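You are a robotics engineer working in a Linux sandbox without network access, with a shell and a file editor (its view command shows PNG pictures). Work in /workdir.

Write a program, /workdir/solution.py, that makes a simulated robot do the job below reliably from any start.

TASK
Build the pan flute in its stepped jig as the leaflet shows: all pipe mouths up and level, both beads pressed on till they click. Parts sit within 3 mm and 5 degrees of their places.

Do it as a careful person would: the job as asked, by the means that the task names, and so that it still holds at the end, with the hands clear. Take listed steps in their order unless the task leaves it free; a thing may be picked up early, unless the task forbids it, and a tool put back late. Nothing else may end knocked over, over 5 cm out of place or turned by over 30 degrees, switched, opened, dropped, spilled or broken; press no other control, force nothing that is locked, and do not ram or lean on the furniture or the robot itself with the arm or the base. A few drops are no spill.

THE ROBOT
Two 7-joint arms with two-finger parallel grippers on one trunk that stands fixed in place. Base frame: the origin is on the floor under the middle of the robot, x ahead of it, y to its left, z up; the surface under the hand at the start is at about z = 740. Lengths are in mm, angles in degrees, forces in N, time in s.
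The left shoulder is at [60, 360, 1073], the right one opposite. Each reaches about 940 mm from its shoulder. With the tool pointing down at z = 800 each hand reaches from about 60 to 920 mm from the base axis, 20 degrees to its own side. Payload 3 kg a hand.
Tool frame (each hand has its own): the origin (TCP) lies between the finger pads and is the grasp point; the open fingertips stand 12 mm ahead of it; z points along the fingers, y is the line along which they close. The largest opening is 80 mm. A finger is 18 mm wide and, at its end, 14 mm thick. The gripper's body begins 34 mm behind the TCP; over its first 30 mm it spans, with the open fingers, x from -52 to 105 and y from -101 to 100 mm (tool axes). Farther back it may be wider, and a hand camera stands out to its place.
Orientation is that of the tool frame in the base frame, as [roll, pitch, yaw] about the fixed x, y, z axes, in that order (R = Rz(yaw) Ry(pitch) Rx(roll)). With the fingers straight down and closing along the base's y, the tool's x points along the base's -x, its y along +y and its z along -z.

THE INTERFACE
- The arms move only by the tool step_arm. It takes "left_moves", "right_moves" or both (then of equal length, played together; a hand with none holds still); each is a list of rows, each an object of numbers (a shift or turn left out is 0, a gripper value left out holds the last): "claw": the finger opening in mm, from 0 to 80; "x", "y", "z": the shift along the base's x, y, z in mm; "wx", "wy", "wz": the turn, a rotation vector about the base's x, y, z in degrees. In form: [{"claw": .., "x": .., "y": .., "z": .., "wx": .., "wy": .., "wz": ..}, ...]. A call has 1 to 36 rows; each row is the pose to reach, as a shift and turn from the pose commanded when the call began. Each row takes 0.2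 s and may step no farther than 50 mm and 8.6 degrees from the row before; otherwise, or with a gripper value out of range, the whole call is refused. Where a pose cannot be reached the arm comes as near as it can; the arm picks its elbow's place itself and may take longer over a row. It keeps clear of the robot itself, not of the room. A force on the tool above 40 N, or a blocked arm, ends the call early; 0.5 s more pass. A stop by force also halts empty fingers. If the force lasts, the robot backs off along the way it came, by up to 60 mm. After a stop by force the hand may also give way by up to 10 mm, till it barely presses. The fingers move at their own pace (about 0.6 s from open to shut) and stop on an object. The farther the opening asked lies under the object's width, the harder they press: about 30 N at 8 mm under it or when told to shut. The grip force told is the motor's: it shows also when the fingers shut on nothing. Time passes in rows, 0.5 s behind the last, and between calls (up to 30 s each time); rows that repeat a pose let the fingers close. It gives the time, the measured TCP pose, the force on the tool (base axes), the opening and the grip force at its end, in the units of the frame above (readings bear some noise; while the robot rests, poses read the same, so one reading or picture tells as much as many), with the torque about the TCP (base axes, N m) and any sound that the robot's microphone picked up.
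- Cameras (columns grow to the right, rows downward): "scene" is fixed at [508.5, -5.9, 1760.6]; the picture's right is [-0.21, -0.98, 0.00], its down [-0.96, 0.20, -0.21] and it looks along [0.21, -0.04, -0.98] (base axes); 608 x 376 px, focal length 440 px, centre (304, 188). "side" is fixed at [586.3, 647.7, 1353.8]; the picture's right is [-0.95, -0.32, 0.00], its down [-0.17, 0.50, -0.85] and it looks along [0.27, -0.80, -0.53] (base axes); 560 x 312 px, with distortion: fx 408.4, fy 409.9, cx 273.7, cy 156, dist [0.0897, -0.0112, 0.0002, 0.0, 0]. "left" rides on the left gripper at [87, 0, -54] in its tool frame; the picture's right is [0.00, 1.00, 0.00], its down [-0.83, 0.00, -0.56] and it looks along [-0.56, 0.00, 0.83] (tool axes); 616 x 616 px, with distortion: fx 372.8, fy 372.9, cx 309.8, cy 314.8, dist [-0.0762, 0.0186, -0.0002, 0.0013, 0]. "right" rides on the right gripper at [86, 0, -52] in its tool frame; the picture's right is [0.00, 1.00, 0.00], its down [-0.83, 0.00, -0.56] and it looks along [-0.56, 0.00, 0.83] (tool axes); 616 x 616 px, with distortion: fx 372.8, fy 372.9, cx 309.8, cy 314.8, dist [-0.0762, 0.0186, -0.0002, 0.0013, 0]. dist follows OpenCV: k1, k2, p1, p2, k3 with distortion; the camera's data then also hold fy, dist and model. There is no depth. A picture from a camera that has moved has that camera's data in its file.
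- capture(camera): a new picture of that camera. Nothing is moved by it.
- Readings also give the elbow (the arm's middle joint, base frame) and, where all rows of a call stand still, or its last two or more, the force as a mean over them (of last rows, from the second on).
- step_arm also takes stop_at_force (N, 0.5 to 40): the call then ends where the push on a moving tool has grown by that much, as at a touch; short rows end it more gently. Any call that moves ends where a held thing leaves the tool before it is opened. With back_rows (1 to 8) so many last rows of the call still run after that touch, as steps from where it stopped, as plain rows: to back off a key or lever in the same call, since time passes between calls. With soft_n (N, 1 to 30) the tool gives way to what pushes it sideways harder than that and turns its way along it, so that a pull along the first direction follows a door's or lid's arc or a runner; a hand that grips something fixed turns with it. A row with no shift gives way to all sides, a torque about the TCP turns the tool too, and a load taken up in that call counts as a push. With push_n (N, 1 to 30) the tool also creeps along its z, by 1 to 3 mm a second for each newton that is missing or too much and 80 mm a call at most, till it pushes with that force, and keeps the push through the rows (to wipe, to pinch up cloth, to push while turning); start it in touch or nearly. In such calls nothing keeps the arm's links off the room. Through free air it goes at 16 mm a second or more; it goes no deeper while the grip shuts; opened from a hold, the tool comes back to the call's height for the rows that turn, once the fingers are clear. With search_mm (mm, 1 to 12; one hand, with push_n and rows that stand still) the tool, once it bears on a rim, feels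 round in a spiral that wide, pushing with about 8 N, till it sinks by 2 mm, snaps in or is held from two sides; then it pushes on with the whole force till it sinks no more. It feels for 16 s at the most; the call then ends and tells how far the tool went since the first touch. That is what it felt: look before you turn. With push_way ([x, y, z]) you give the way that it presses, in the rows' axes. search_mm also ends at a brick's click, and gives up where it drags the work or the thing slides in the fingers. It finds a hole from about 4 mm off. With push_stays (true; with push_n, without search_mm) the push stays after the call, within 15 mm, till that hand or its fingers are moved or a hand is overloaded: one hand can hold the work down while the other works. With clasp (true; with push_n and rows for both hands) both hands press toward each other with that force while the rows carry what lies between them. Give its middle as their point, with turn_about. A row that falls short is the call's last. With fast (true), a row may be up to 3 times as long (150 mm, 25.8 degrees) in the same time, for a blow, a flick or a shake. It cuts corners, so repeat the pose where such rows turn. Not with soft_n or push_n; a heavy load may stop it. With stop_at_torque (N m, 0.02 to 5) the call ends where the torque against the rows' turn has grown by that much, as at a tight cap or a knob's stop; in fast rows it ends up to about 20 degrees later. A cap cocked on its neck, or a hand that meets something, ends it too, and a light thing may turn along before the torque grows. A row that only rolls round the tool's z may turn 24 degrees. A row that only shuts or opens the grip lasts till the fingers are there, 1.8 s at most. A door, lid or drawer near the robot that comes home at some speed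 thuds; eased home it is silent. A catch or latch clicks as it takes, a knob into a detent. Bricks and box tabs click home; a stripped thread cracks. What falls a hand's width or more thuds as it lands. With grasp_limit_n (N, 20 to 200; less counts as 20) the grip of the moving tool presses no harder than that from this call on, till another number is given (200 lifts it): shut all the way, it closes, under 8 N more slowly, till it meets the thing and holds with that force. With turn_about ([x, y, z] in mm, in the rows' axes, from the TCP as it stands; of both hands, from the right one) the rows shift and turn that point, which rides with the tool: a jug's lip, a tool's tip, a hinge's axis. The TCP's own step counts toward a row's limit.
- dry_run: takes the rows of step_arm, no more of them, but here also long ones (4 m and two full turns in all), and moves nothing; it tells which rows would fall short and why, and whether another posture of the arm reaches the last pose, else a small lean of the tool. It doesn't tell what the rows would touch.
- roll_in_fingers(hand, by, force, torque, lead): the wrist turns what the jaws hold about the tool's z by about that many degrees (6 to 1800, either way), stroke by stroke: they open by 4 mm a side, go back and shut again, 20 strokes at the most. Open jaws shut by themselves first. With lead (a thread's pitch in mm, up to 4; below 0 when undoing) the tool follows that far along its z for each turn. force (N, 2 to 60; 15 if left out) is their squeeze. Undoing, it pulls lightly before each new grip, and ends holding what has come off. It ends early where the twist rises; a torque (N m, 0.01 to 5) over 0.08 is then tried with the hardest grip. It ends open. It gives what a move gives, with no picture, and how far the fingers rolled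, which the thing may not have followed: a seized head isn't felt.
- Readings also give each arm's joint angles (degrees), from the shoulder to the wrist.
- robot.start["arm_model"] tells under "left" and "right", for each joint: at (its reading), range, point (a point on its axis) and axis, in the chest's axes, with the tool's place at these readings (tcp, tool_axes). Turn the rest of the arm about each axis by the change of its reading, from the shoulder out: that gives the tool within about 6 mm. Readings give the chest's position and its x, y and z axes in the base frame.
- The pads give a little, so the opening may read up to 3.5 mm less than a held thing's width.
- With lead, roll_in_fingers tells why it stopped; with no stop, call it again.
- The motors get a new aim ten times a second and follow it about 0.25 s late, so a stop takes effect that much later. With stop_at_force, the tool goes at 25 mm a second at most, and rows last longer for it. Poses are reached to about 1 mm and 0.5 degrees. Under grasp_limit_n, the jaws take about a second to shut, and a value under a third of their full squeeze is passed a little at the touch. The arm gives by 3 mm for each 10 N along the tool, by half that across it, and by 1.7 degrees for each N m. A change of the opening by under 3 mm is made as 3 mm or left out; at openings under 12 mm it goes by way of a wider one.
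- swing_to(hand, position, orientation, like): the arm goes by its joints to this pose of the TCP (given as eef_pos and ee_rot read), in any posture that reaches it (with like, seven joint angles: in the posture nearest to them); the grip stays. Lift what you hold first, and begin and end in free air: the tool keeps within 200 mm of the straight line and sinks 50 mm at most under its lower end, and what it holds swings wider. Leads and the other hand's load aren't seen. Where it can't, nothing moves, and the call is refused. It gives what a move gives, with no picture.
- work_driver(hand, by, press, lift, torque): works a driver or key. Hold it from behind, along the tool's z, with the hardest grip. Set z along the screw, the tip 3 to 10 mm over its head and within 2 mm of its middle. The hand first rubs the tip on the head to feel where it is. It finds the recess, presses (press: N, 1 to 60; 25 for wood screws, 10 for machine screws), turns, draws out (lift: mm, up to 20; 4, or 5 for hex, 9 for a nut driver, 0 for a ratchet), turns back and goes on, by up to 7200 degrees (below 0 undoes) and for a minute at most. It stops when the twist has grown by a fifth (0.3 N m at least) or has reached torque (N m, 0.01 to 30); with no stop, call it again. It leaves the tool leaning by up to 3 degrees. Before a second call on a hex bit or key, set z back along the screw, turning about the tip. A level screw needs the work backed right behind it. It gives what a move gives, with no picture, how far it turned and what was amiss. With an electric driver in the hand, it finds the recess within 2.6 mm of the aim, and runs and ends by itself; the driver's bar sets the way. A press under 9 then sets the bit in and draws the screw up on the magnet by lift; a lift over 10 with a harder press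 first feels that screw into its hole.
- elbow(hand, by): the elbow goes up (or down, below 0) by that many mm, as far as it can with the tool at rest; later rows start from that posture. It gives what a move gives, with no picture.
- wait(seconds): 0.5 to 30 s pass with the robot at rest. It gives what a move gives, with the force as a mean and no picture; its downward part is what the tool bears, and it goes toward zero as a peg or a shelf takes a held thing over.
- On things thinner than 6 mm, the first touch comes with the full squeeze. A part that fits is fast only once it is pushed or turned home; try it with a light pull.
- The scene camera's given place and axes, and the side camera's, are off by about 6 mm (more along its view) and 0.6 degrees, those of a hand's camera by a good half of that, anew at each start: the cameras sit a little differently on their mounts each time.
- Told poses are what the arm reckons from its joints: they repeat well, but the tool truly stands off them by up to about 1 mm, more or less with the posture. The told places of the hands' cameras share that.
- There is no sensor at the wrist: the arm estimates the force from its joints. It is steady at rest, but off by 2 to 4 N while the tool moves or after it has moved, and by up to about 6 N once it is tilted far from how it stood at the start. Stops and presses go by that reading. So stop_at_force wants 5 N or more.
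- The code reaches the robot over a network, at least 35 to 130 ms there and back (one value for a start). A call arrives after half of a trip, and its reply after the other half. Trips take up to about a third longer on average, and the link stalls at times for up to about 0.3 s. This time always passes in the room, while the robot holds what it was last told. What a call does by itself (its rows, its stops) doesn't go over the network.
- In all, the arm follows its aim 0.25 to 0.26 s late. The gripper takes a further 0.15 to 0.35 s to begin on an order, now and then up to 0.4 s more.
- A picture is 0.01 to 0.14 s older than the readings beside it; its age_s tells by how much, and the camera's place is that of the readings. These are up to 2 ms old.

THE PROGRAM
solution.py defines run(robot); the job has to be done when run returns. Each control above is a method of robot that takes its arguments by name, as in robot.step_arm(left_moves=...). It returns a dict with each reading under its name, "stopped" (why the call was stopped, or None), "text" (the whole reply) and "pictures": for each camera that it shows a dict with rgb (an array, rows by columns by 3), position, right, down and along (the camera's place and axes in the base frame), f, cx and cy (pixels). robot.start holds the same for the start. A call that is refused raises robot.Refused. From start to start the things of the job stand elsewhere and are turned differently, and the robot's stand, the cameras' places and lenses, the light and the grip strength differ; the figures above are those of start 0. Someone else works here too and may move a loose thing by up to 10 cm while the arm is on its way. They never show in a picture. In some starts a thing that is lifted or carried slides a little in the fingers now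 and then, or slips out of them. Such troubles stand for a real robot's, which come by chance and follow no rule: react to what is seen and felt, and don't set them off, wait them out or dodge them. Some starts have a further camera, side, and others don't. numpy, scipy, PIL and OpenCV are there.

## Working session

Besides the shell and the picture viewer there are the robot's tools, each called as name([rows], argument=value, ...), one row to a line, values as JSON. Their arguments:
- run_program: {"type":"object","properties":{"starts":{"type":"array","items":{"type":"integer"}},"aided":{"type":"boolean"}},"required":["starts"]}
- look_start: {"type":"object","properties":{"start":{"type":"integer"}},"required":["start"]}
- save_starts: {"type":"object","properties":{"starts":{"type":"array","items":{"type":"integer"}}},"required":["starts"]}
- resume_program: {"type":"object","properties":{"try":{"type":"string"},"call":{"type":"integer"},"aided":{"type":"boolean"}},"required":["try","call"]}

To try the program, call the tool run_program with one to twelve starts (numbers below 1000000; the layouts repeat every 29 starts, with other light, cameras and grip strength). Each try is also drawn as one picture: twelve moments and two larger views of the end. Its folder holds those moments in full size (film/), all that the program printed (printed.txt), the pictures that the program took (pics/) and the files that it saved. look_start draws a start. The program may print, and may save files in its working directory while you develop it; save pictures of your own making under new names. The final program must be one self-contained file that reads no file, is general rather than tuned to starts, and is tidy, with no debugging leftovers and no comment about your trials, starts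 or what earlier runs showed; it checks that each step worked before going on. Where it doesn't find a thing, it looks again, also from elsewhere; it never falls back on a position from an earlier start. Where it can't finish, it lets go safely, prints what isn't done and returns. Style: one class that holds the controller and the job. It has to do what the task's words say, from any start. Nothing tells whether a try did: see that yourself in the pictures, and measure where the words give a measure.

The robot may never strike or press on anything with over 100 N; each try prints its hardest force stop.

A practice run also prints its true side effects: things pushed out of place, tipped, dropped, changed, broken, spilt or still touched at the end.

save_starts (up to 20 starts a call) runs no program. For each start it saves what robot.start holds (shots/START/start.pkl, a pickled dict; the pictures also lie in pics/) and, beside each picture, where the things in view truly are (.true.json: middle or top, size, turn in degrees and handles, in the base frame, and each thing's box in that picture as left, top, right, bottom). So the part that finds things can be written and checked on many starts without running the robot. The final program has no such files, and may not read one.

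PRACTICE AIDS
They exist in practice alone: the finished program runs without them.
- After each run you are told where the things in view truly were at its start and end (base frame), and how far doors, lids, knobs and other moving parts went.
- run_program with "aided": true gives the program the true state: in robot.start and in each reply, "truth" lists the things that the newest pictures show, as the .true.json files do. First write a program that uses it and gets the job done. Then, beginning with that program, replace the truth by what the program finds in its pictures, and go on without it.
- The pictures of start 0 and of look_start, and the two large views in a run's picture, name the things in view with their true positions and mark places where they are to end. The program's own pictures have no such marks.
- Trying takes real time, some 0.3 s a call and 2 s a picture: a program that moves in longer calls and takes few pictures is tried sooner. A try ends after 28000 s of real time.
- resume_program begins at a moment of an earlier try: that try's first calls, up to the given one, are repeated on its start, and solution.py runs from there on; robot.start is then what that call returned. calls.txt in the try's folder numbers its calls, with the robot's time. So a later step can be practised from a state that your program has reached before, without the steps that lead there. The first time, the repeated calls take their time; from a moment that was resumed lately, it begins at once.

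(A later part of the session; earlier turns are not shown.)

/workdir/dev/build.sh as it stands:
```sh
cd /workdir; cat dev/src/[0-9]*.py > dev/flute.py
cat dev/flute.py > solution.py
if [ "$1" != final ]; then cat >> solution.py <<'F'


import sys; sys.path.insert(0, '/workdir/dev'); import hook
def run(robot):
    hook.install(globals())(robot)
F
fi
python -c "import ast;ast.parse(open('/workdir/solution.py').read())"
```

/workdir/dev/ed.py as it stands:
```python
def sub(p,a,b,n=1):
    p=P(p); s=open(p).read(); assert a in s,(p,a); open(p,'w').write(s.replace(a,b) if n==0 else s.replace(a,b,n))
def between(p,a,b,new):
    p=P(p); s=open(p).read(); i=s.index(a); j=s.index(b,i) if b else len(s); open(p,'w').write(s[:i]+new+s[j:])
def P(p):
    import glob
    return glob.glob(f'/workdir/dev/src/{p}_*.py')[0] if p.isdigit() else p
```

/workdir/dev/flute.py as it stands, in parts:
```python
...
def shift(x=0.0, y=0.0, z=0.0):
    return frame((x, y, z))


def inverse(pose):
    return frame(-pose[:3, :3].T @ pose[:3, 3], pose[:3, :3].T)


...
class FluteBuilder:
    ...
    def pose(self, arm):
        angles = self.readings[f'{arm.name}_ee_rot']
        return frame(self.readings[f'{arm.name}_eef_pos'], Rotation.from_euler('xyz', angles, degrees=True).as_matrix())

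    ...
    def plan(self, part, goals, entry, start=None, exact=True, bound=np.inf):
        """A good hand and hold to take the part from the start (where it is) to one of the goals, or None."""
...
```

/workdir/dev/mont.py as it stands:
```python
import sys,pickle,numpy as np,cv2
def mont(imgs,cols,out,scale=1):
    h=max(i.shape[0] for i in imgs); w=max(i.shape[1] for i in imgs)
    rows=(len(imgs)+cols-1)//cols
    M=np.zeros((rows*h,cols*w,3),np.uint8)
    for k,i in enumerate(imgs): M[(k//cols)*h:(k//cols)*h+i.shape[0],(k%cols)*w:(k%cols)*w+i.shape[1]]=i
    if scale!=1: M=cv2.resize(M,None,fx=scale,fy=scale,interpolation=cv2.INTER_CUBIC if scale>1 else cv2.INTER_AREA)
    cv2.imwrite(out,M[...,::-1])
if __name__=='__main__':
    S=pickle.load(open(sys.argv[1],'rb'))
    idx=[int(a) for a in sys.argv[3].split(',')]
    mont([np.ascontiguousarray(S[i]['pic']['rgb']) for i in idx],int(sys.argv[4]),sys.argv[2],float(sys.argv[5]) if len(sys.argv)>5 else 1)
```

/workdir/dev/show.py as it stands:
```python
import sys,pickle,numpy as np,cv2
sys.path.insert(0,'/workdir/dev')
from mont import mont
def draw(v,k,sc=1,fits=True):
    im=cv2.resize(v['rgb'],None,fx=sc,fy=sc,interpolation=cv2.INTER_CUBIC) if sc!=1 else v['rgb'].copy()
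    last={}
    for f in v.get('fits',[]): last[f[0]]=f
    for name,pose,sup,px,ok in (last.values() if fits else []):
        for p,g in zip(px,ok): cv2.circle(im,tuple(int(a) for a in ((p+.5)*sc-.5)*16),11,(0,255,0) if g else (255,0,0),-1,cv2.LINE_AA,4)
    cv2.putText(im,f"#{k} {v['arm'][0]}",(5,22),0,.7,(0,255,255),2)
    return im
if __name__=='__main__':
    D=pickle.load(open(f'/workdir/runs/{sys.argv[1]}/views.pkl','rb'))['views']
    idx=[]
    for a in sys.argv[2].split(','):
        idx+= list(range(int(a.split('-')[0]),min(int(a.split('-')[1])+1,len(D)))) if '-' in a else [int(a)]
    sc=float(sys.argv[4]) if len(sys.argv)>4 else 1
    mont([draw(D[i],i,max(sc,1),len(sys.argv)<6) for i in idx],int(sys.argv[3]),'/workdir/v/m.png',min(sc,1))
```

```bash
cd /workdir; grep -n -B6 "TROUBLE" runs/016_start9/log.txt | cut -c1-330; echo; grep -n -B7 "TROUBLE" runs/016_start103/log.txt | cut -c1-330
```

```text
726-[  488] park left
727-[  488] travel right [654.5 -63.4 809.9] 28
728-[  492]   play r n=18 claw=28  t=322.3 at [653.6 -64.9 798.2] err [ -0.9  -1.5 -11.7   0.3   0.7   0.2] F [0.4, -1.4, 4.1] gap 28.1 0.1 q [ 22  42   4 100  -4  39   8]  
729-[  492] travel RAISED the hand fell short
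730-[  492] pick RAISED the hand fell short
731-[  492] fetch RAISED the hand fell short
732:[  492] TROUBLE the hand fell short
--
796-[  541] finish
797-[  541] park right
798-[  541] travel right [ 400. -500. 1190.]
799-[  544]   play r n=16 claw=None  t=352.1 at [ 399.2 -500.7 1181.6] err [-0.8 -0.7 -8.4  0.3  0.4 -0.3] F [2.1, 1.3, 2.8] gap 28.1 0.0 q [-12 -35  -8 135  -5  80   2]  
800-[  544] travel RAISED the hand fell short
801-[  544] park RAISED the hand fell short
802:[  544] TROUBLE the hand fell short

712-[  486] park right
713-[  486] travel right [ 400. -500. 1190.]
714-[  490]   play r n=16 claw=None  t=302.7 at [ 399.3 -500.9 1176.9] err [ -0.7  -0.9 -13.1   0.6   0.6   0.4] F [-0.7, -0.8, -1.8] gap 28.1 0.1 q [-14 -35  -7 136  -4  80   1]  
715-[  490] travel RAISED the hand fell short
716-[  490] park RAISED the hand fell short
717-[  490] pick RAISED the hand fell short
718-[  490] fetch RAISED the hand fell short
719:[  490] TROUBLE the hand fell short
--
774-[  529]   look #82
775-[  529] inspect left #82
776-[  529]     fit second bead [82] sup 0.11 n 43 at [724.  158.9 795.9] 0.1 d [ 0.03  0.25  0.02  0.    0.   -0.02] 0.0s
777-[  529]     fit second bead [82] sup 0.13 n 42 at [723.8 159.5 795.5] 0.2 d [-0.09  0.28  0.27 -0.02  3.12 -0.05] 0.0s
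778-[  529] inspect RAISED the second bead is not in the fingers as it was
779-[  529] pick RAISED the second bead is not in the fingers as it was
780-[  529] fetch RAISED the second bead is not in the fingers as it was
781:[  529] TROUBLE the second bead is not in the fingers as it was
--
825-[  575]   look #87
826-[  575] inspect left #87
827-[  575]     fit second bead [87] sup 0.11 n 46 at [572.6 139.2 795.1] 10.1 d [ 0.12  0.2   0.13 -0.01  0.02 -0.02] 0.0s
828-[  575]     fit second bead [87] sup 0.14 n 49 at [571.2 140.  791.6] 10.0 d [ 2.07 -0.36  3.35  0.16  0.23  0.03] 0.0s
829-[  575] inspect RAISED the second bead is not in the fingers as it was
830-[  575] pick RAISED the second bead is not in the fingers as it was
831-[  575] fetch RAISED the second bead is not in the fingers as it was
832:[  575] TROUBLE the second bead is not in the fingers as it was
--
917-[  651] install -> True 165.6s
918-[  651] finish
919-[  651] park left
920-[  651] travel left [ 400.  500. 1190.]
921-[  656]   play l n=21 claw=None  t=398.0 at [ 398.8  500.5 1178.9] err [ -1.2   0.5 -11.1  -0.1   0.9  -0.1] F [-0.3, -0.2, 0.1] gap 28.1 0.1 q [ -9 -35 -11 136  -6  80   4]  
922-[  656] travel RAISED the hand fell short
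923-[  656] park RAISED the hand fell short
924:[  656] TROUBLE the hand fell short
```

View /workdir/runs/016_start103/film.png

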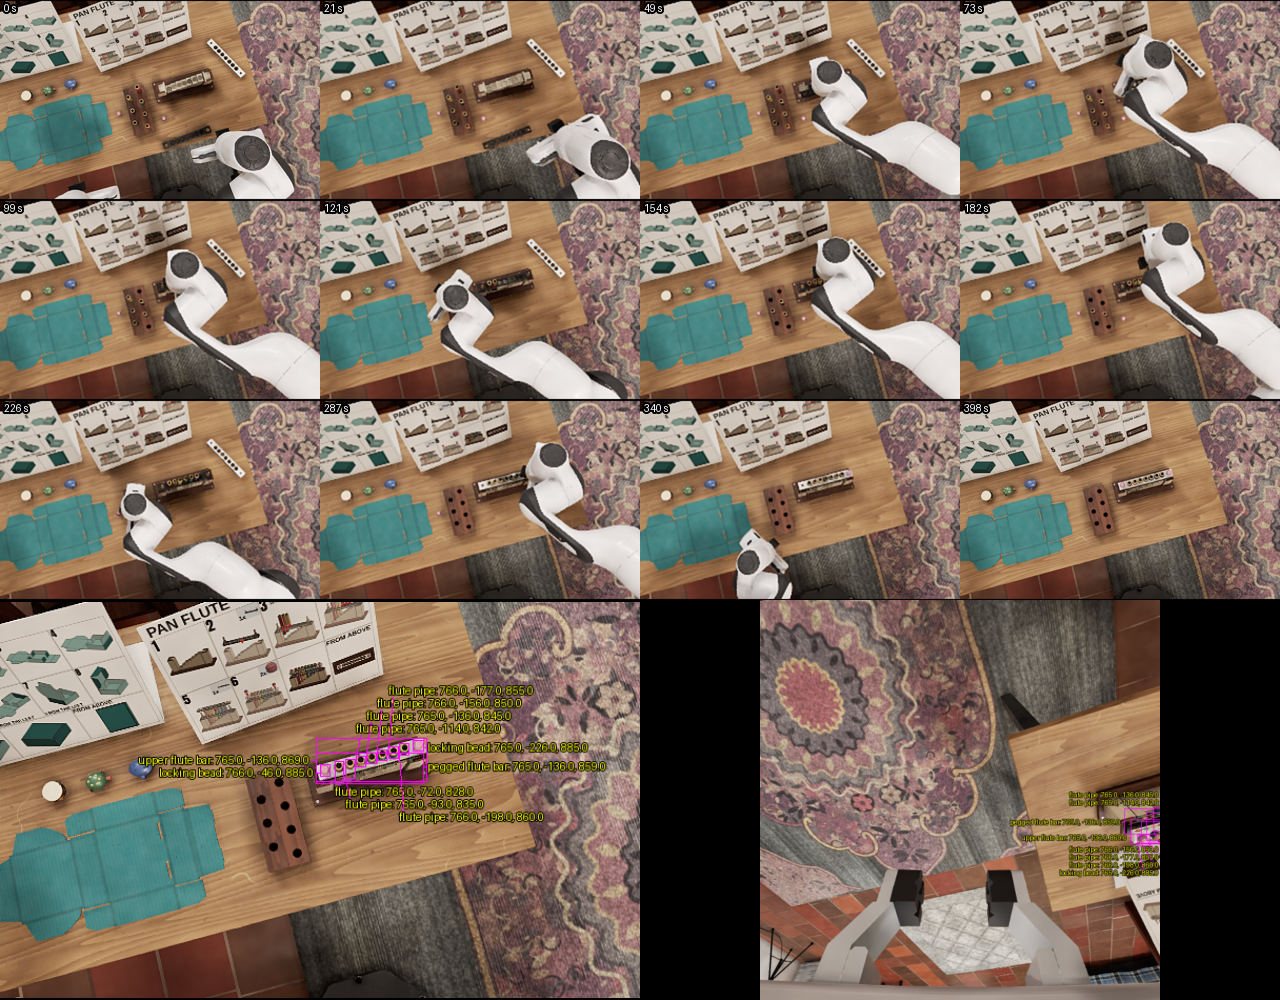

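```bash
cd /workdir; sed -n 690,716p runs/016_start9/log.txt | grep -v "fit \|inspect\|sight" | cut -c1-360; sed -n 762,780p runs/016_start103/log.txt | cut -c1-260;  python dev/show.py 016_start103 80,81,82,87,90,91 3 0.7
```

```text
[  464]   play r n=4 claw=None  t=307.9 at [7.621e+02 4.000e-01 9.168e+02] err [-0.2 -0.2 -0.2  0.1 -0.1 -0.1] F [1.4, 0.9, 3.2] gap 18.3 26.5 q [ 21  58  12  52 -10  71 -38]  
[  465]   look #72
[  466]   play r n=1 claw=None  t=308.9 at [7.624e+02 5.000e-01 9.099e+02] err [ 0.1 -0.1 -0.3  0.1 -0.2 -0.2] F [-0.2, 1.1, 4.0] gap 18.3 27.2 q [ 21  58  12  52 -10  70 -38]  
[  470]   play r n=6 claw=None {'stop_at_force': 16} t=310.7 at [7.630e+02 6.000e-01 8.922e+02] err [ 0.7  0.   5.   0.2 -0.3 -0.2] F [-0.9, -0.5, 11.6] gap 18.3 26.3 q [ 21  60  12  53 -10  68 -38]  
[  471]   look #73
[  471] press_home right first bead 0
[  475]   play r n=4 claw=None {'push_n': 18, 'push_way': [0, 0, -1]} t=312.2 at [7.631e+02 8.000e-01 8.918e+02] err [ 0.8  0.2  4.6  0.4 -0.6 -0.2] F [0.1, -0.2, 16.3] gap 18.3 27.2 q [ 21  59  12  53 -10  67 -38]  
[  480]   play r n=4 claw=None {'push_n': 24, 'push_way': [0, 0, -1]} t=313.6 at [763.4   1.6 887.7] err [ 0.3  0.8 -4.1  0.   0.1  0. ] F [-4.4, -2.3, 20.9] gap 18.3 27.1 q [ 21  60  12  53 -10  67 -38]  {'heard': 'snap'}
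[  480] release right
[  485]   play r n=3 claw=28  t=316.0 at [763.4   1.5 887.8] err [ 0.  -0.1  0.1  0.1 -0.  -0. ] F [1.8, -0.9, 3.2] gap 28.1 0.1 q [ 21  60  12  53 -10  67 -38]  
[  487]   play r n=5 claw=None  t=317.6 at [7.624e+02 6.000e-01 9.307e+02] err [ -1.   -1.  -12.1  -0.3   0.2   0. ] F [-0.8, 0.2, 2.3] gap 28.1 0.0 q [ 21  57  12  51 -10  72 -39]  
[  488]   look #74
[  488] release -> #74 7.8s
[  488] check_seat first bead #74
[  488] confirm first bead #74 [1.2,1.2,1.0]
[  518]   look #80
[  518] confirm second bead #80
[  518]     fit second bead [80] sup 0.69 n 78 at [719.5 156.6 740.4] -0.0 d [-1.66  1.3   0.4  -0.13 -0.03 -0.03] 0.0s
[  518] confirm -> True 0.0s
[  518]   play l n=1 claw=None  t=326.4 at [717.9 161.2 800.5] err [ 0.1 -0.2  0.7 -0.1  0.1 -0. ] F [-0.3, -0.3, 0.3] gap 28.5 0.1 q [  4  44  14  98  -4  34 -53]  
[  520]   play l n=9 claw=None {'stop_at_force': 8} t=328.9 at [718.  161.1 755.1] err [ 0.2 -0.3 -0.2 -0.1  0.1 -0. ] F [-2.1, -0.2, 1.7] gap 28.5 0.1 q [  4  50  13  95  -5  31 -53]  
[  521]   look #81
[  521] confirm second bead #81 [1,0.7,0.4]
[  521]     fit second bead [81] sup 0.75 n 72 at [719.6 156.6 740.6] 0.0 d [ 0.12 -0.06  0.15 -0.13 -0.05  0.01] 0.0s
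[  521] confirm -> True 0.0s
[  524]   play l n=3 claw=0  t=330.6 at [718.  161.1 754.9] err [ 0.2 -0.3 -0.4 -0.1  0.1 -0. ] F [-1.9, -0.1, 1.7] gap 17.2 31.6 q [  4  50  13  95  -5  31 -53]  
[  528]   play l n=5 claw=None  t=332.3 at [717.7 161.7 810.3] err [-0.1  0.3  0.4 -0.1  0.2  0.1] F [-0.8, 0.4, -1.2] gap 17.2 30.7 q [  3  43  14  98  -4  35 -53]  
[  529]   look #82
[  529] inspect left #82
[  529]     fit second bead [82] sup 0.11 n 43 at [724.  158.9 795.9] 0.1 d [ 0.03  0.25  0.02  0.    0.   -0.02] 0.0s
[  529]     fit second bead [82] sup 0.13 n 42 at [723.8 159.5 795.5] 0.2 d [-0.09  0.28  0.27 -0.02  3.12 -0.05] 0.0s
[  529] inspect RAISED the second bead is not in the fingers as it was
[  529] pick RAISED the second bead is not in the fingers as it was
[  529] fetch RAISED the second bead is not in the fingers as it was
```

View /workdir/v/m.png

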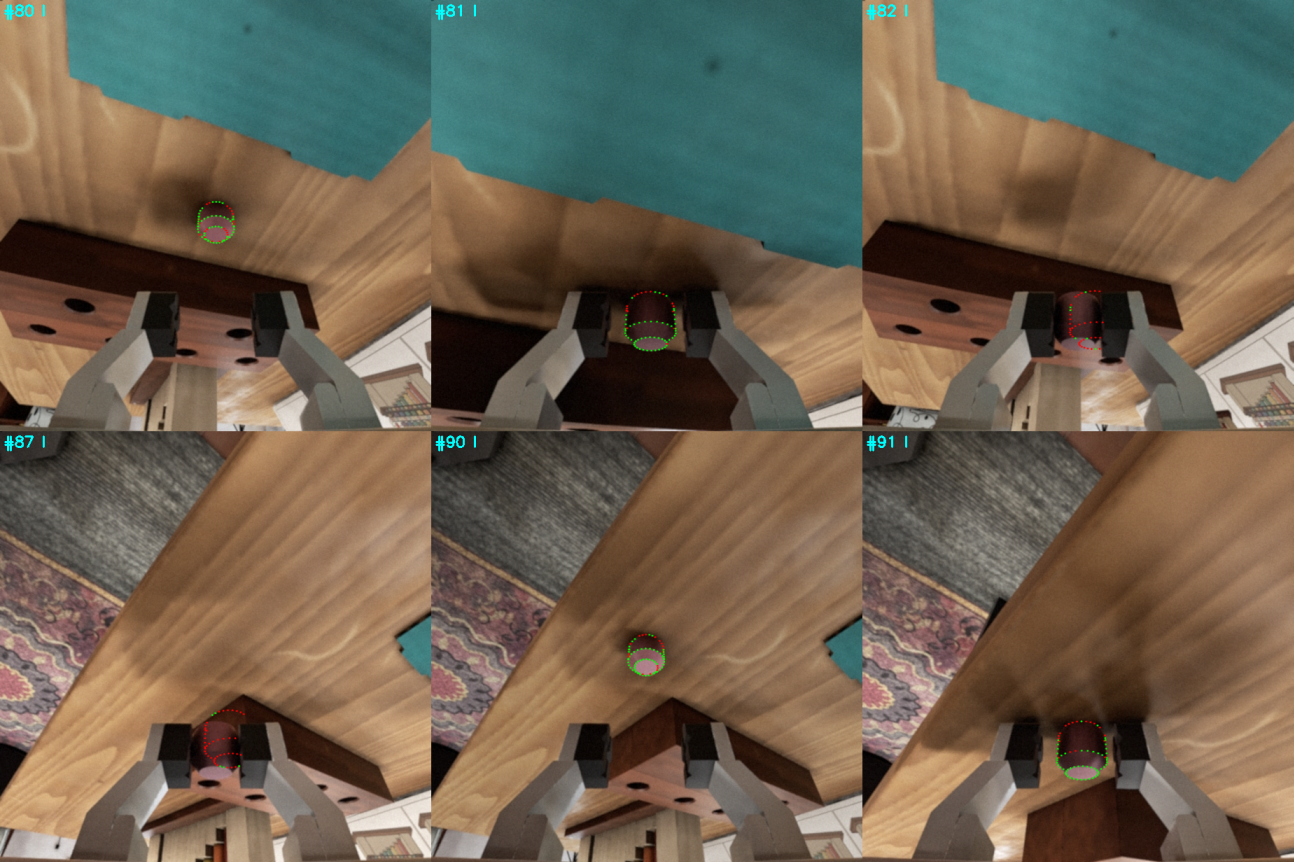

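```bash
cd /workdir; for r in 016_start9 016_start103; do grep "play " runs/$r/log.txt | grep -B1 -A2 push_n | sed -E 's/q \[[^]]*\]//; s/^\[ *[0-9]+\] //; s/ +/ /g' | cut -c1-220; echo; done
```

```text
 play r n=6 claw=None {'stop_at_force': 16} t=310.7 at [7.630e+02 6.000e-01 8.922e+02] err [ 0.7 0. 5. 0.2 -0.3 -0.2] F [-0.9, -0.5, 11.6] gap 18.3 26.3 
 play r n=4 claw=None {'push_n': 18, 'push_way': [0, 0, -1]} t=312.2 at [7.631e+02 8.000e-01 8.918e+02] err [ 0.8 0.2 4.6 0.4 -0.6 -0.2] F [0.1, -0.2, 16.3] gap 18.3 27.2 
 play r n=4 claw=None {'push_n': 24, 'push_way': [0, 0, -1]} t=313.6 at [763.4 1.6 887.7] err [ 0.3 0.8 -4.1 0. 0.1 0. ] F [-4.4, -2.3, 20.9] gap 18.3 27.1 {'heard': 'snap'}
 play r n=3 claw=28 t=316.0 at [763.4 1.5 887.8] err [ 0. -0.1 0.1 0.1 -0. -0. ] F [1.8, -0.9, 3.2] gap 28.1 0.1 
 play r n=5 claw=None t=317.6 at [7.624e+02 6.000e-01 9.307e+02] err [ -1. -1. -12.1 -0.3 0.2 0. ] F [-0.8, 0.2, 2.3] gap 28.1 0.0 
--
 play r n=6 claw=None {'stop_at_force': 16} t=342.4 at [ 764.2 -176.6 890.8] err [ 0.3 -0.1 3.9 0.1 0. 0.4] F [-2.0, 0.3, 10.6] gap 17.1 26.9 
 play r n=4 claw=None {'push_n': 18, 'push_way': [0, 0, -1]} t=343.9 at [ 764.4 -175.9 889.4] err [ 0.5 0.6 2.5 0. -0.2 0.3] F [-2.8, -0.5, 16.2] gap 17.1 26.8 {'heard': 'snap'}
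 play r n=3 claw=28 t=346.5 at [ 764.5 -176. 889.5] err [ 0.1 -0.1 0.1 0. 0. 0. ] F [0.0, 0.9, 4.4] gap 28.1 0.1 
 play r n=5 claw=None t=348.1 at [ 762.9 -176.3 936.1] err [-1.5 -0.4 -8.4 0. 0. 0. ] F [1.1, -0.7, 1.1] gap 28.1 0.1 

 play r n=6 claw=None {'stop_at_force': 16} t=291.2 at [ 766. -225.8 892.4] err [ 0.3 0. 6.3 0.3 -0.3 -0.2] F [-4.1, -3.2, 13.1] gap 18.3 30.5 
 play r n=4 claw=None {'push_n': 18, 'push_way': [0, 0, -1]} t=292.7 at [ 766.1 -225.5 891.1] err [ 0.4 0.3 5. 0.4 -0.3 -0.2] F [-4.3, -1.4, 15.8] gap 18.3 31.1 
 play r n=4 claw=None {'push_n': 24, 'push_way': [0, 0, -1]} t=294.1 at [ 766.2 -225.1 887.8] err [ 0.1 0.4 -3.3 0. -0.1 -0. ] F [-8.6, -2.8, 22.5] gap 18.3 30.7 {'heard': 'snap'}
 play r n=3 claw=28 t=296.6 at [ 766.1 -225.1 888.2] err [-0.1 0. 0.4 0. 0.1 0. ] F [0.1, -1.3, -1.1] gap 28.1 0.1 
 play r n=5 claw=None t=298.2 at [ 765.4 -225.9 929.7] err [ -0.8 -0.8 -13.5 -0.3 0.7 0. ] F [-1.0, -1.3, -2.8] gap 28.1 0.1 
--
 play l n=6 claw=None {'stop_at_force': 16} t=387.4 at [763. -40.5 893.6] err [ 0.2 0. 6.4 -0.2 -0.3 -0.1] F [-3.0, 2.9, 9.5] gap 17.2 30.8 
 play l n=4 claw=None {'push_n': 18, 'push_way': [0, 0, -1]} t=389.0 at [763.7 -41.1 892.5] err [ 0.9 -0.6 5.3 -0.5 -0.6 -0.1] F [-5.5, 3.9, 16.7] gap 17.2 31.1 {'heard': 'snap'}
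 play l n=3 claw=28 t=391.2 at [764.2 -41.1 892.1] err [ 0.5 0. -0.4 -0.1 0.1 -0. ] F [-0.5, 0.9, -0.1] gap 28.1 0.0 
 play l n=5 claw=None t=392.8 at [763.1 -40.4 936.1] err [ -0.6 0.7 -11. 0.5 0.5 -0.1] F [-1.6, 0.9, -1.0] gap 28.1 0.1 
```

```bash
cd /workdir; python - <<'E'
import sys; sys.path.insert(0,'dev')
from ed import sub, between
sub('70',"shift(y=-(grip @ plan.hold.pose)[1, 3]) @ grip","shift(y=-(grip @ plan.approach @ inverse(plan.roll))[1, 3]) @ grip")
sub('70',"""            arm.aim = self.pose(arm) if stopped or 'push_n' in options else batch[-1]
""","""            astray = stopped or 'push_n' in options or np.linalg.norm((self.pose(arm) - batch[-1])[:3, 3]) > 2.5
            arm.aim = self.pose(arm) if astray else batch[-1]
""")
E
sh dev/build.sh
```

```text
(no output)
```

run_program(starts=[104,107,4,0])

```text
start 104: the program ran to its end; ended at 537 s after 311 calls; force stops 0; side effects: none; picture: runs/017_start104/film.png
truly, at the start (base frame, mm): pegged flute bar middle [726.0, -305.0, 767.0], turned 11.0 degrees; upper flute bar middle [770.0, -398.0, 747.0], turned -3.0 degrees; flute pipe middle [785.0, 48.0, 812.0], turned -90.0 degrees; flute pipe middle [635.0, 48.0, 805.0], turned -90.0 degrees; flute pipe middle [760.0, 92.0, 798.0], turned -90.0 degrees; flute pipe middle [660.0, 92.0, 795.0], turned -90.0 degrees; flute pipe middle [735.0, 48.0, 790.0], turned -90.0 degrees; flute pipe middle [685.0, 48.0, 785.0], turned -90.0 degrees; flute pipe middle [710.0, 92.0, 780.0], turned -90.0 degrees; locking bead middle [809.0, 128.0, 749.0], turned -161.0 degrees; locking bead middle [603.0, -221.0, 749.0], turned 88.0 degrees; teal gift box left front ear middle [613.0, 286.0, 741.0], turned to -0.0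 degrees (shut 90.0, open 0.0); teal gift box inner wall middle [715.0, 228.0, 741.0], turned to -0.0 degrees (shut 90.0, open 0.0); teal gift box wall top middle [715.0, 257.0, 741.0], turned to -0.0 degrees (shut 90.0, open 0.0); teal gift box front wall middle [715.0, 286.0, 741.0], turned to -0.0 degrees (shut 90.0, open 0.0); teal gift box left side middle [613.0, 383.0, 741.0], turned to -0.0 degrees (shut 90.0, open 0.0)
truly, at the end (base frame, mm): pegged flute bar middle [764.0, -123.0, 881.0], turned -93.0 degrees; upper flute bar middle [764.0, -121.0, 894.0], turned 87.0 degrees; flute pipe middle [767.0, -66.0, 828.0], turned -60.0 degrees; flute pipe middle [766.0, -86.0, 835.0], turned -82.0 degrees; flute pipe middle [766.0, -107.0, 842.0], turned -33.0 degrees; flute pipe middle [765.0, -128.0, 845.0], turned -103.0 degrees; flute pipe middle [763.0, -149.0, 850.0], turned 10.0 degrees; flute pipe middle [762.0, -170.0, 855.0], turned -79.0 degrees; flute pipe middle [761.0, -190.0, 860.0], turned -84.0 degrees; locking bead middle [776.0, -41.0, 901.0], turned 29.0 degrees; locking bead middle [759.0, -208.0, 920.0], turned 90.0 degrees
truly, parts that move: teal gift box left front ear turns from 90 (shut) to 0 (open) degrees: -0 at the start, -0 to -0 on the way, -0 at the end; teal gift box inner wall turns from 90 (shut) to 0 (open) degrees: -0 at the start, -0 to -0 on the way, -0 at the end; teal gift box wall top turns from 90 (shut) to 0 (open) degrees: -0 at the start, -0 to -0 on the way, -0 at the end; teal gift box front wall turns from 90 (shut) to 0 (open) degrees: -0 at the start, -0 to -0 on the way, -0 at the end; teal gift box left side turns from 90 (shut) to 0 (open) degrees: -0 at the start, -0 to -0 on the way, -0 at the end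; teal gift box right front ear turns from 90 (shut) to 0 (open) degrees: -0 at the start, -0 to -0 on the way, -0 at the end
TROUBLE t=318 n=209 second bead : the second bead is not where it was
seek t=320..339 second bead
TROUBLE t=344 n=220 second bead : the second bead is not where it was
seek t=346..365 second bead
TROUBLE t=456 n=274 second bead : no clear way for the hand
seek t=456..469 second bead
TROUBLE t=469 n=282 second bead : no hand can take the second bead from where it lies
seek t=469..488 second bead
TROUBLE t=502 n=293 second bead : the second bead is not where it was
seek t=502..521 second bead
TROUBLE t=533 n=310 second bead : the second bead slipped out of the fingers
Not in place: second bead (the second bead slipped out of the fingers).
real 813 clock 536.7 clicks 1

start 107: the program ran to its end; ended at 244 s after 90 calls; force stops 0; side effects: none; picture: runs/017_start107/film.png
truly, at the start (base frame, mm): pegged flute bar middle [654.0, -268.0, 767.0], turned -2.0 degrees; upper flute bar middle [701.0, -169.0, 747.0], turned 4.0 degrees; flute pipe middle [785.0, 198.0, 812.0], turned -90.0 degrees; flute pipe middle [635.0, 198.0, 805.0], turned -90.0 degrees; flute pipe middle [760.0, 242.0, 798.0], turned -90.0 degrees; flute pipe middle [660.0, 242.0, 795.0], turned -90.0 degrees; flute pipe middle [735.0, 198.0, 790.0], turned -90.0 degrees; flute pipe middle [685.0, 198.0, 785.0], turned -90.0 degrees; flute pipe middle [710.0, 242.0, 780.0], turned -90.0 degrees; locking bead middle [664.0, 120.0, 749.0], turned 74.0 degrees; locking bead middle [632.0, -8.0, 749.0], turned 120.0 degrees; teal gift box left front ear middle [613.0, 436.0, 741.0], turned to -0.0 degrees (shut 90.0, open 0.0); teal gift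 box inner wall middle [715.0, 379.0, 741.0], turned to -0.0 degrees (shut 90.0, open 0.0); teal gift box wall top middle [715.0, 407.0, 741.0], turned to -0.0 degrees (shut 90.0, open 0.0); teal gift box front wall middle [715.0, 436.0, 741.0], turned to -0.0 degrees (shut 90.0, open 0.0); teal gift box left side middle [613.0, 533.0, 741.0], turned to -0.0 degrees (shut 90.0, open 0.0)
truly, at the end (base frame, mm): pegged flute bar middle [695.0, -250.0, 767.0], turned -5.0 degrees; upper flute bar middle [701.0, -169.0, 747.0], turned 4.0 degrees; flute pipe middle [785.0, 198.0, 812.0], turned -90.0 degrees; flute pipe middle [635.0, 198.0, 805.0], turned -90.0 degrees; flute pipe middle [760.0, 242.0, 798.0], turned -90.0 degrees; flute pipe middle [660.0, 242.0, 795.0], turned -90.0 degrees; flute pipe middle [735.0, 198.0, 790.0], turned -90.0 degrees; flute pipe middle [685.0, 198.0, 785.0], turned -90.0 degrees; flute pipe middle [710.0, 242.0, 780.0], turned -90.0 degrees; locking bead middle [664.0, 120.0, 749.0], turned 74.0 degrees; locking bead middle [632.0, -8.0, 749.0], turned 120.0 degrees
truly, parts that move: teal gift box left front ear turns from 90 (shut) to 0 (open) degrees: -0 at the start, -0 to -0 on the way, -0 at the end; teal gift box inner wall turns from 90 (shut) to 0 (open) degrees: -0 at the start, -0 to -0 on the way, -0 at the end; teal gift box wall top turns from 90 (shut) to 0 (open) degrees: -0 at the start, -0 to -0 on the way, -0 at the end; teal gift box front wall turns from 90 (shut) to 0 (open) degrees: -0 at the start, -0 to -0 on the way, -0 at the end; teal gift box left side turns from 90 (shut) to 0 (open) degrees: -0 at the start, -0 to -0 on the way, -0 at the end; teal gift box right front ear turns from 90 (shut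) to 0 (open) degrees: -0 at the start, -0 to -0 on the way, -0 at the end
TROUBLE t=60 n=26 pegged bar : the pegged bar is not where it was
seek t=61..82 pegged bar
topple t=82..95 pegged bar
seek t=95..118 pegged bar
TROUBLE t=118 n=49 pegged bar : no hand can take the pegged bar from where it lies
seek t=123..146 pegged bar
TROUBLE t=146 n=58 pegged bar : no hand can take the pegged bar from where it lies
seek t=152..174 pegged bar
TROUBLE t=174 n=67 pegged bar : no hand can take the pegged bar from where it lies
seek t=180..202 pegged bar
TROUBLE t=211 n=79 pegged bar : the hand met something on its way down
seek t=213..235 pegged bar
TROUBLE t=235 n=88 pegged bar : no hand can take the pegged bar from where it lies
Not in place: pegged bar, red pipe, orange pipe, yellow pipe, green pipe, teal pipe, blue pipe, purple pipe, upper bar, first bead, second bead (no hand can take the pegged bar from where it lies).
real 304 clock 244.3 clicks 0

start 4: the program ran to its end; ended at 98 s after 24 calls; force stops 0; side effects: flute lower is still touched; picture: runs/017_start4/film.png
truly, at the start (base frame, mm): pegged flute bar middle [359.0, -63.0, 767.0], turned -93.0 degrees; upper flute bar middle [271.0, -44.0, 747.0], turned -91.0 degrees; flute pipe middle [698.0, -85.0, 812.0], turned -180.0 degrees; flute pipe middle [698.0, 65.0, 805.0], turned 180.0 degrees; flute pipe middle [742.0, -60.0, 798.0], turned 180.0 degrees; flute pipe middle [742.0, 40.0, 795.0], turned 180.0 degrees; flute pipe middle [698.0, -35.0, 790.0], turned 180.0 degrees; flute pipe middle [698.0, 15.0, 785.0], turned 180.0 degrees; flute pipe middle [742.0, -10.0, 780.0], turned 180.0 degrees; locking bead middle [390.0, 86.0, 749.0], turned -65.0 degrees; locking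 bead middle [595.0, 80.0, 749.0], turned -51.0 degrees; leaflet middle [495.0, -327.0, 873.0], turned 172.0 degrees
truly, at the end (base frame, mm): pegged flute bar middle [404.0, -410.0, 1178.0], turned 84.0 degrees; upper flute bar middle [271.0, -44.0, 747.0], turned -91.0 degrees; flute pipe middle [698.0, -85.0, 812.0], turned -180.0 degrees; flute pipe middle [698.0, 65.0, 805.0], turned 180.0 degrees; flute pipe middle [742.0, -60.0, 798.0], turned 180.0 degrees; flute pipe middle [742.0, 40.0, 795.0], turned 180.0 degrees; flute pipe middle [698.0, -35.0, 790.0], turned 180.0 degrees; flute pipe middle [698.0, 15.0, 785.0], turned 180.0 degrees; flute pipe middle [742.0, -10.0, 780.0], turned 180.0 degrees; locking bead middle [390.0, 86.0, 749.0], turned -65.0 degrees; locking bead middle [595.0, 80.0, 749.0], turned -51.0 degrees; leaflet middle [495.0, -327.0, 873.0], turned 172.0 degrees
e pegged bar down
empty_hand t=62..62 right
TROUBLE t=62 n=23 right : no clear way for the hand
TROUBLE t=62 n=23 right : there is no place to set the pegged bar down
empty_hand t=62..62 right
TROUBLE t=62 n=23 right : no clear way for the hand
TROUBLE t=62 n=23 right : there is no place to set the pegged bar down
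empty_hand t=62..62 right
TROUBLE t=62 n=23 right : no clear way for the hand
TROUBLE t=62 n=23 right : there is no place to set the pegged bar down
empty_hand t=62..62 right
TROUBLE t=62 n=23 right : no clear way for the hand
TROUBLE t=62 n=23 right : there is no place to set the pegged bar down
empty_hand t=62..62 right
TROUBLE t=62 n=23 right : no clear way for the hand
TROUBLE t=62 n=23 right : there is no place to set the pegged bar down
empty_hand t=62..62 right
TROUBLE t=62 n=23 right : no clear way for the hand
TROUBLE t=62 n=23 right : there is no place to set the pegged bar down
empty_hand t=62..62 right
TROUBLE t=62 n=23 right : no clear way for the hand
TROUBLE t=62 n=23 right : there is no place to set the pegged bar down
empty_hand t=62..62 right
TROUBLE t=62 n=23 right : no clear way for the hand
TROUBLE t=62 n=23 right : there is no place to set the pegged bar down
empty_hand t=62..62 right
TROUBLE t=62 n=23 right : no clear way for the hand
TROUBLE t=62 n=23 right : there is no place to set the pegged bar down
empty_hand t=62..62 right
TROUBLE t=62 n=23 right : no clear way for the hand
TROUBLE t=62 n=23 right : there is no place to set the pegged bar down
empty_hand t=62..62 right
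TROUBLE t=62 n=23 right : no clear way for the hand
TROUBLE t=62 n=23 right : there is no place to set the pegged bar down
empty_hand t=62..62 right
TROUBLE t=62 n=23 right : no clear way for the hand
TROUBLE t=62 n=23 right : there is no place to set the pegged bar down
empty_hand t=62..62 right
TROUBLE t=62 n=23 right : no clear way for the hand
TROUBLE t=62 n=23 right : there is no place to set the pegged bar down
empty_hand t=62..62 right
TROUBLE t=62 n=23 right : no clear way for the hand
TROUBLE t=62 n=23 right : there is no place to set the pegged bar down
empty_hand t=62..62 right
TROUBLE t=62 n=23 right : no clear way for the hand
TROUBLE t=62 n=23 right : there is no place to set the pegged bar down
empty_hand t=62..62 right
Not in place: pegged bar, red pipe, orange pipe, yellow pipe, green pipe, teal pipe, blue pipe, purple pipe, upper bar, first bead, second bead (there is no place to set the pegged bar down).
real 230 clock 97.7 clicks 0

start 0: the program ran to its end; ended at 424 s after 239 calls; force stops 0; side effects: none; picture: runs/017_start0/film.png
truly, at the start (base frame, mm): pegged flute bar middle [719.0, -247.0, 767.0], turned -2.0 degrees; upper flute bar middle [827.0, -349.0, 747.0], turned -8.0 degrees; flute pipe middle [785.0, 98.0, 812.0], turned -90.0 degrees; flute pipe middle [635.0, 98.0, 805.0], turned -90.0 degrees; flute pipe middle [760.0, 142.0, 798.0], turned -90.0 degrees; flute pipe middle [660.0, 142.0, 795.0], turned -90.0 degrees; flute pipe middle [735.0, 98.0, 790.0], turned -90.0 degrees; flute pipe middle [685.0, 98.0, 785.0], turned -90.0 degrees; flute pipe middle [710.0, 142.0, 780.0], turned -90.0 degrees; locking bead middle [910.0, 118.0, 749.0], turned 25.0 degrees; locking bead middle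 [656.0, -24.0, 749.0], turned 157.0 degrees; teal gift box left front ear middle [613.0, 336.0, 741.0], turned to -0.0 degrees (shut 90.0, open 0.0); teal gift box inner wall middle [715.0, 278.0, 741.0], turned to -0.0 degrees (shut 90.0, open 0.0); teal gift box wall top middle [715.0, 307.0, 741.0], turned to -0.0 degrees (shut 90.0, open 0.0); teal gift box front wall middle [715.0, 336.0, 741.0], turned to -0.0 degrees (shut 90.0, open 0.0); teal gift box left side middle [613.0, 433.0, 741.0], turned to -0.0 degrees (shut 90.0, open 0.0)
truly, at the end (base frame, mm): pegged flute bar middle [765.0, -85.0, 859.0], turned -90.0 degrees; upper flute bar middle [765.0, -85.0, 869.0], turned -90.0 degrees; flute pipe middle [765.0, -22.0, 828.0], turned -60.0 degrees; flute pipe middle [765.0, -43.0, 835.0], turned -101.0 degrees; flute pipe middle [765.0, -64.0, 842.0], turned -18.0 degrees; flute pipe middle [765.0, -85.0, 845.0], turned -90.0 degrees; flute pipe middle [765.0, -106.0, 850.0], turned 5.0 degrees; flute pipe middle [765.0, -127.0, 855.0], turned -89.0 degrees; flute pipe middle [766.0, -148.0, 860.0], turned -60.0 degrees; locking bead middle [766.0, 5.0, 885.0], turned -30.0 degrees; locking bead middle [765.0, -175.0, 885.0], turned -152.0 degrees
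truly, parts that move: teal gift box left front ear turns from 90 (shut) to 0 (open) degrees: -0 at the start, -0 to -0 on the way, -0 at the end; teal gift box inner wall turns from 90 (shut) to 0 (open) degrees: -0 at the start, -0 to -0 on the way, -0 at the end; teal gift box wall top turns from 90 (shut) to 0 (open) degrees: -0 at the start, -0 to -0 on the way, -0 at the end; teal gift box front wall turns from 90 (shut) to 0 (open) degrees: -0 at the start, -0 to -0 on the way, -0 at the end; teal gift box left side turns from 90 (shut) to 0 (open) degrees: -0 at the start, -0 to -0 on the way, -0 at the end; teal gift box right front ear turns from 90 (shut) to 0 (open) degrees: -0 at the start, -0 to -0 on the way, -0 at the end
The pan flute is built.
real 664 clock 423.5 clicks 2
```

```bash
cd /workdir; sed -n '/seek pegged/,/topple pegged/p' runs/017_start107/log.txt | grep -v "play\|travel\|view_of" | head -60 | cut -c1-200; python dev/show.py 017_start107 5-10 3 0.7
```

```text
[   81] seek pegged bar
[   84]   look #11
[   88]   look #12
[   88] spot pegged bar [#11,#12] [ 652.3 -267.5  740. ] 240 3.0 True
[   92]     fit pegged bar [11, 12] sup 0.51 n 746 at [ 693.4 -250.9  747.4] 177.0 d [-0.61 -0.43 -7.42 -6.6   0.43 -0.01] 0.1s
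[   92]     fit pegged bar [11, 12] sup 0.32 n 797 at [ 697.4 -235.1  751.3] -2.9 d [ 2.66  1.38 -2.61 -1.06 -0.47  0.08] 0.1s
[   92]     fit pegged bar [11, 12] sup 0.81 n 823 at [ 697.3 -236.   739.7] 177.0 d [ 2.98 -1.55 -0.26 -0.15 -0.07 -1.04] 0.1s
[   92]     fit pegged bar [11, 12] sup 0.83 n 555 at [ 697.1 -236.1  753.9] -3.0 d [ 2.81 -1.57 -0.08  0.12 -0.17 -1.02] 0.1s
[   92]     fit pegged bar [11, 12] sup 0.67 n 821 at [ 697.5 -234.8  739.4] -3.0 d [  3.13  -1.01  -5.87 -19.49   0.97  -0.01] 0.1s
[   92]     fit pegged bar [11, 12] sup 0.71 n 559 at [ 697.2 -235.9  753. ] 176.8 d [ 3.05  0.49 -5.97 -9.16 -0.5  -0.3 ] 0.1s
[   92]     fit pegged bar [11, 12] sup 0.45 n 822 at [ 689.9 -236.6  747.1] -2.8 d [-1.79  2.96 -7.54 17.01 -2.33  0.39] 0.2s
[   92]     fit pegged bar [11, 12] sup 0.43 n 677 at [ 689.4 -250.7  751.2] 177.1 d [-1.54  2.71 -5.68 14.87 -0.71  0.05] 0.1s
[   92]     fit pegged bar [11, 12] sup 0.40 n 802 at [ 691.4 -247.2  773.9] -3.4 d [ -0.33 -10.66   4.24  -3.89  -4.95   0.02] 0.1s
[   93]     fit pegged bar [11, 12] sup 0.41 n 755 at [ 689.8 -261.2  774.5] 175.4 d [ -1.17 -10.79   3.88  -4.04   6.76  -0.64] 0.1s
[   93]     fit pegged bar [11, 12] sup 0.66 n 847 at [ 696.5 -236.7  742.4] -2.4 d [  5.33   3.73 -13.76   0.31  -7.39  -2.43] 0.1s
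[   93]     fit pegged bar [11, 12] sup 0.82 n 566 at [ 697.  -236.4  755.1] 177.2 d [  5.59   4.19 -15.06   0.34  -8.2   -2.82] 0.1s
[   93] spot -> True 4.4s
[  100]   look #13
[  106]   look #14
[  106] spot pegged bar [#13,#14,#12] [ 697.2 -236.1  746.9] 24 2.0 True
[  109]     fit pegged bar [13, 14, 12] sup 0.74 n 1255 at [ 697.3 -235.7  739.7] 176.9 d [ 2.13  0.32 -0.31 -0.05 -0.05  0.94] 0.3s
[  109]     fit pegged bar [13, 14, 12] sup 0.77 n 830 at [ 697.  -235.9  753.9] -3.1 d [ 1.92  0.31 -0.09  1.51 -0.28  0.91] 0.1s
[  109]     fit pegged bar [13, 14, 12] sup 0.32 n 1087 at [ 695.6 -254.6  756.9] 177.1 d [ 0.83 -3.59  3.41  4.09 -0.64  0.16] 0.2s
[  109]     fit pegged bar [13, 14, 12] sup 0.35 n 1123 at [ 697.4 -240.9  758. ] -3.0 d [ 1.86 -3.81  3.6   3.17 -0.29  0.01] 0.1s
[  109]     fit pegged bar [13, 14, 12] sup 0.52 n 1220 at [ 697.2 -232.7  742.7] -3.0 d [-0.08 -1.   -3.02 -5.27  0.   -0.01] 0.1s
[  109]     fit pegged bar [13, 14, 12] sup 0.68 n 846 at [ 696.8 -237.5  756. ] 177.0 d [-0.15 -0.96 -2.84 -4.48 -0.08 -0.03] 0.1s
[  109]     fit pegged bar [13, 14, 12] sup 0.28 n 1200 at [ 694.7 -237.8  755. ] 176.9 d [-0.11 -1.35  2.13 -1.27 -0.11  2.89] 0.1s
[  109]     fit pegged bar [13, 14, 12] sup 0.33 n 1093 at [ 693.6 -224.8  760.8] -3.1 d [-1.89 -1.15  2.31 -0.75 -0.14  2.93] 0.1s
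[  109] spot -> True 3.9s
[  109] CHECKPOINT 35 advance pegged bar
[  109] fetch pegged bar
[  109] plan pegged bar [765.   15.  832.1] 16
[  109] topple pegged bar
[  121] seek pegged bar
[  125]   look #15
[  129]   look #16
[  129] spot pegged bar [#15,#16] [ 697.  -235.9  740. ] 240 3.0 True
[  133]     fit pegged bar [15, 16] sup 0.32 n 758 at [ 695.8 -249.1  751.3] 174.4 d [ 2.44 -0.28 -3.6  -7.1   0.48  0.41] 0.1s
[  133]     fit pegged bar [15, 16] sup 0.35 n 799 at [ 696.4 -235.   749.9] -5.6 d [ 1.67  0.02 -3.3  -6.19  0.65  0.42] 0.1s
[  133]     fit pegged bar [15, 16] sup 0.72 n 838 at [ 694.7 -250.5  739.9] 174.6 d [ 3.65  0.41 -0.1  -0.06  0.25  0.58] 0.2s
[  134]     fit pegged bar [15, 16] sup 0.76 n 549 at [ 694.2 -250.4  754.2] -5.4 d [ 3.21  0.43  0.18 -1.1  -0.28  0.6 ] 0.1s
[  134]     fit pegged bar [15, 16] sup 0.59 n 842 at [ 694.5 -248.7  741.4] -5.5 d [  3.38  -1.88  -3.91 -16.09   1.5    0.48] 0.1s
[  134]     fit pegged bar [15, 16] sup 0.68 n 557 at [ 694.  -251.4  756.1] 174.5 d [  3.14  -2.06  -3.05 -13.18   1.11   0.5 ] 0.1s
[  134]     fit pegged bar [15, 16] sup 0.40 n 822 at [ 691.2 -249.5  749.9] 174.4 d [ -2.18  -3.77  -4.09 -11.6   -0.03   0.23] 0.1s
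[  134]     fit pegged bar [15, 16] sup 0.42 n 719 at [ 695.  -236.1  753.8] -5.4 d [  0.32  -3.96  -3.54 -10.62   1.09   0.59] 0.1s
[  134]     fit pegged bar [15, 16] sup 0.63 n 841 at [ 694.5 -250.3  741.1] -5.8 d [  0.7   -2.3  -15.08  -1.57  -7.34   0.25] 0.1s
[  134]     fit pegged bar [15, 16] sup 0.76 n 549 at [ 694.2 -250.4  755. ] 174.6 d [  0.18  -2.56 -15.2   -1.86  -8.88   0.68] 0.1s
[  134]     fit pegged bar [15, 16] sup 0.43 n 755 at [ 693.4 -227.5  777.2] -4.9 d [ 1.7  10.56  5.88  9.41 -6.97 -2.86] 0.1s
[  134]     fit pegged bar [15, 16] sup 0.37 n 759 at [ 688.7 -244.6  776.4] 174.5 d [-1.66  7.22  5.47 -7.29 -8.92 -2.03] 0.1s
[  134] spot -> True 5.5s
[  142]   look #17
[  147]   look #18
[  147] spot pegged bar [#17,#18,#16] [ 694.2 -250.5  748. ] 24 2.0 True
[  150]     fit pegged bar [17, 18, 16] sup 0.73 n 1254 at [ 695.  -250.4  739.7] 174.6 d [ 0.74  0.05 -0.32 -0.05 -0.13 -1.44] 0.2s
[  150]     fit pegged bar [17, 18, 16] sup 0.75 n 830 at [ 694.6 -250.6  753.8] -5.4 d [ 0.43  0.03 -0.17  1.39 -0.49 -1.43] 0.1s
[  150]     fit pegged bar [17, 18, 16] sup 0.51 n 1249 at [ 695.  -248.1  741.7] -5.3 d [ 2.56 -1.55 -3.85 -9.27  0.26  0.64] 0.1s
[  150]     fit pegged bar [17, 18, 16] sup 0.68 n 854 at [ 694.5 -251.7  754.8] 174.7 d [  2.52  -1.7   -4.34 -12.46   0.66   0.59] 0.1s
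[  151]     fit pegged bar [17, 18, 16] sup 0.25 n 1063 at [ 696.6 -257.2  752. ] 178.0 d [ 2.52  0.24 -2.78 -6.17  7.09 -1.62] 0.1s
[  151]     fit pegged bar [17, 18, 16] sup 0.24 n 1113 at [ 696.7 -245.5  749.8] -1.1 d [ 2.39 -2.01 -4.6   3.42 -2.76 -1.  ] 0.1s
[  151]     fit pegged bar [17, 18, 16] sup 0.28 n 1208 at [ 694.  -252.4  755.2] 174.5 d [ 0.32  0.31  2.76  1.91 -0.63  3.54] 0.2s
```

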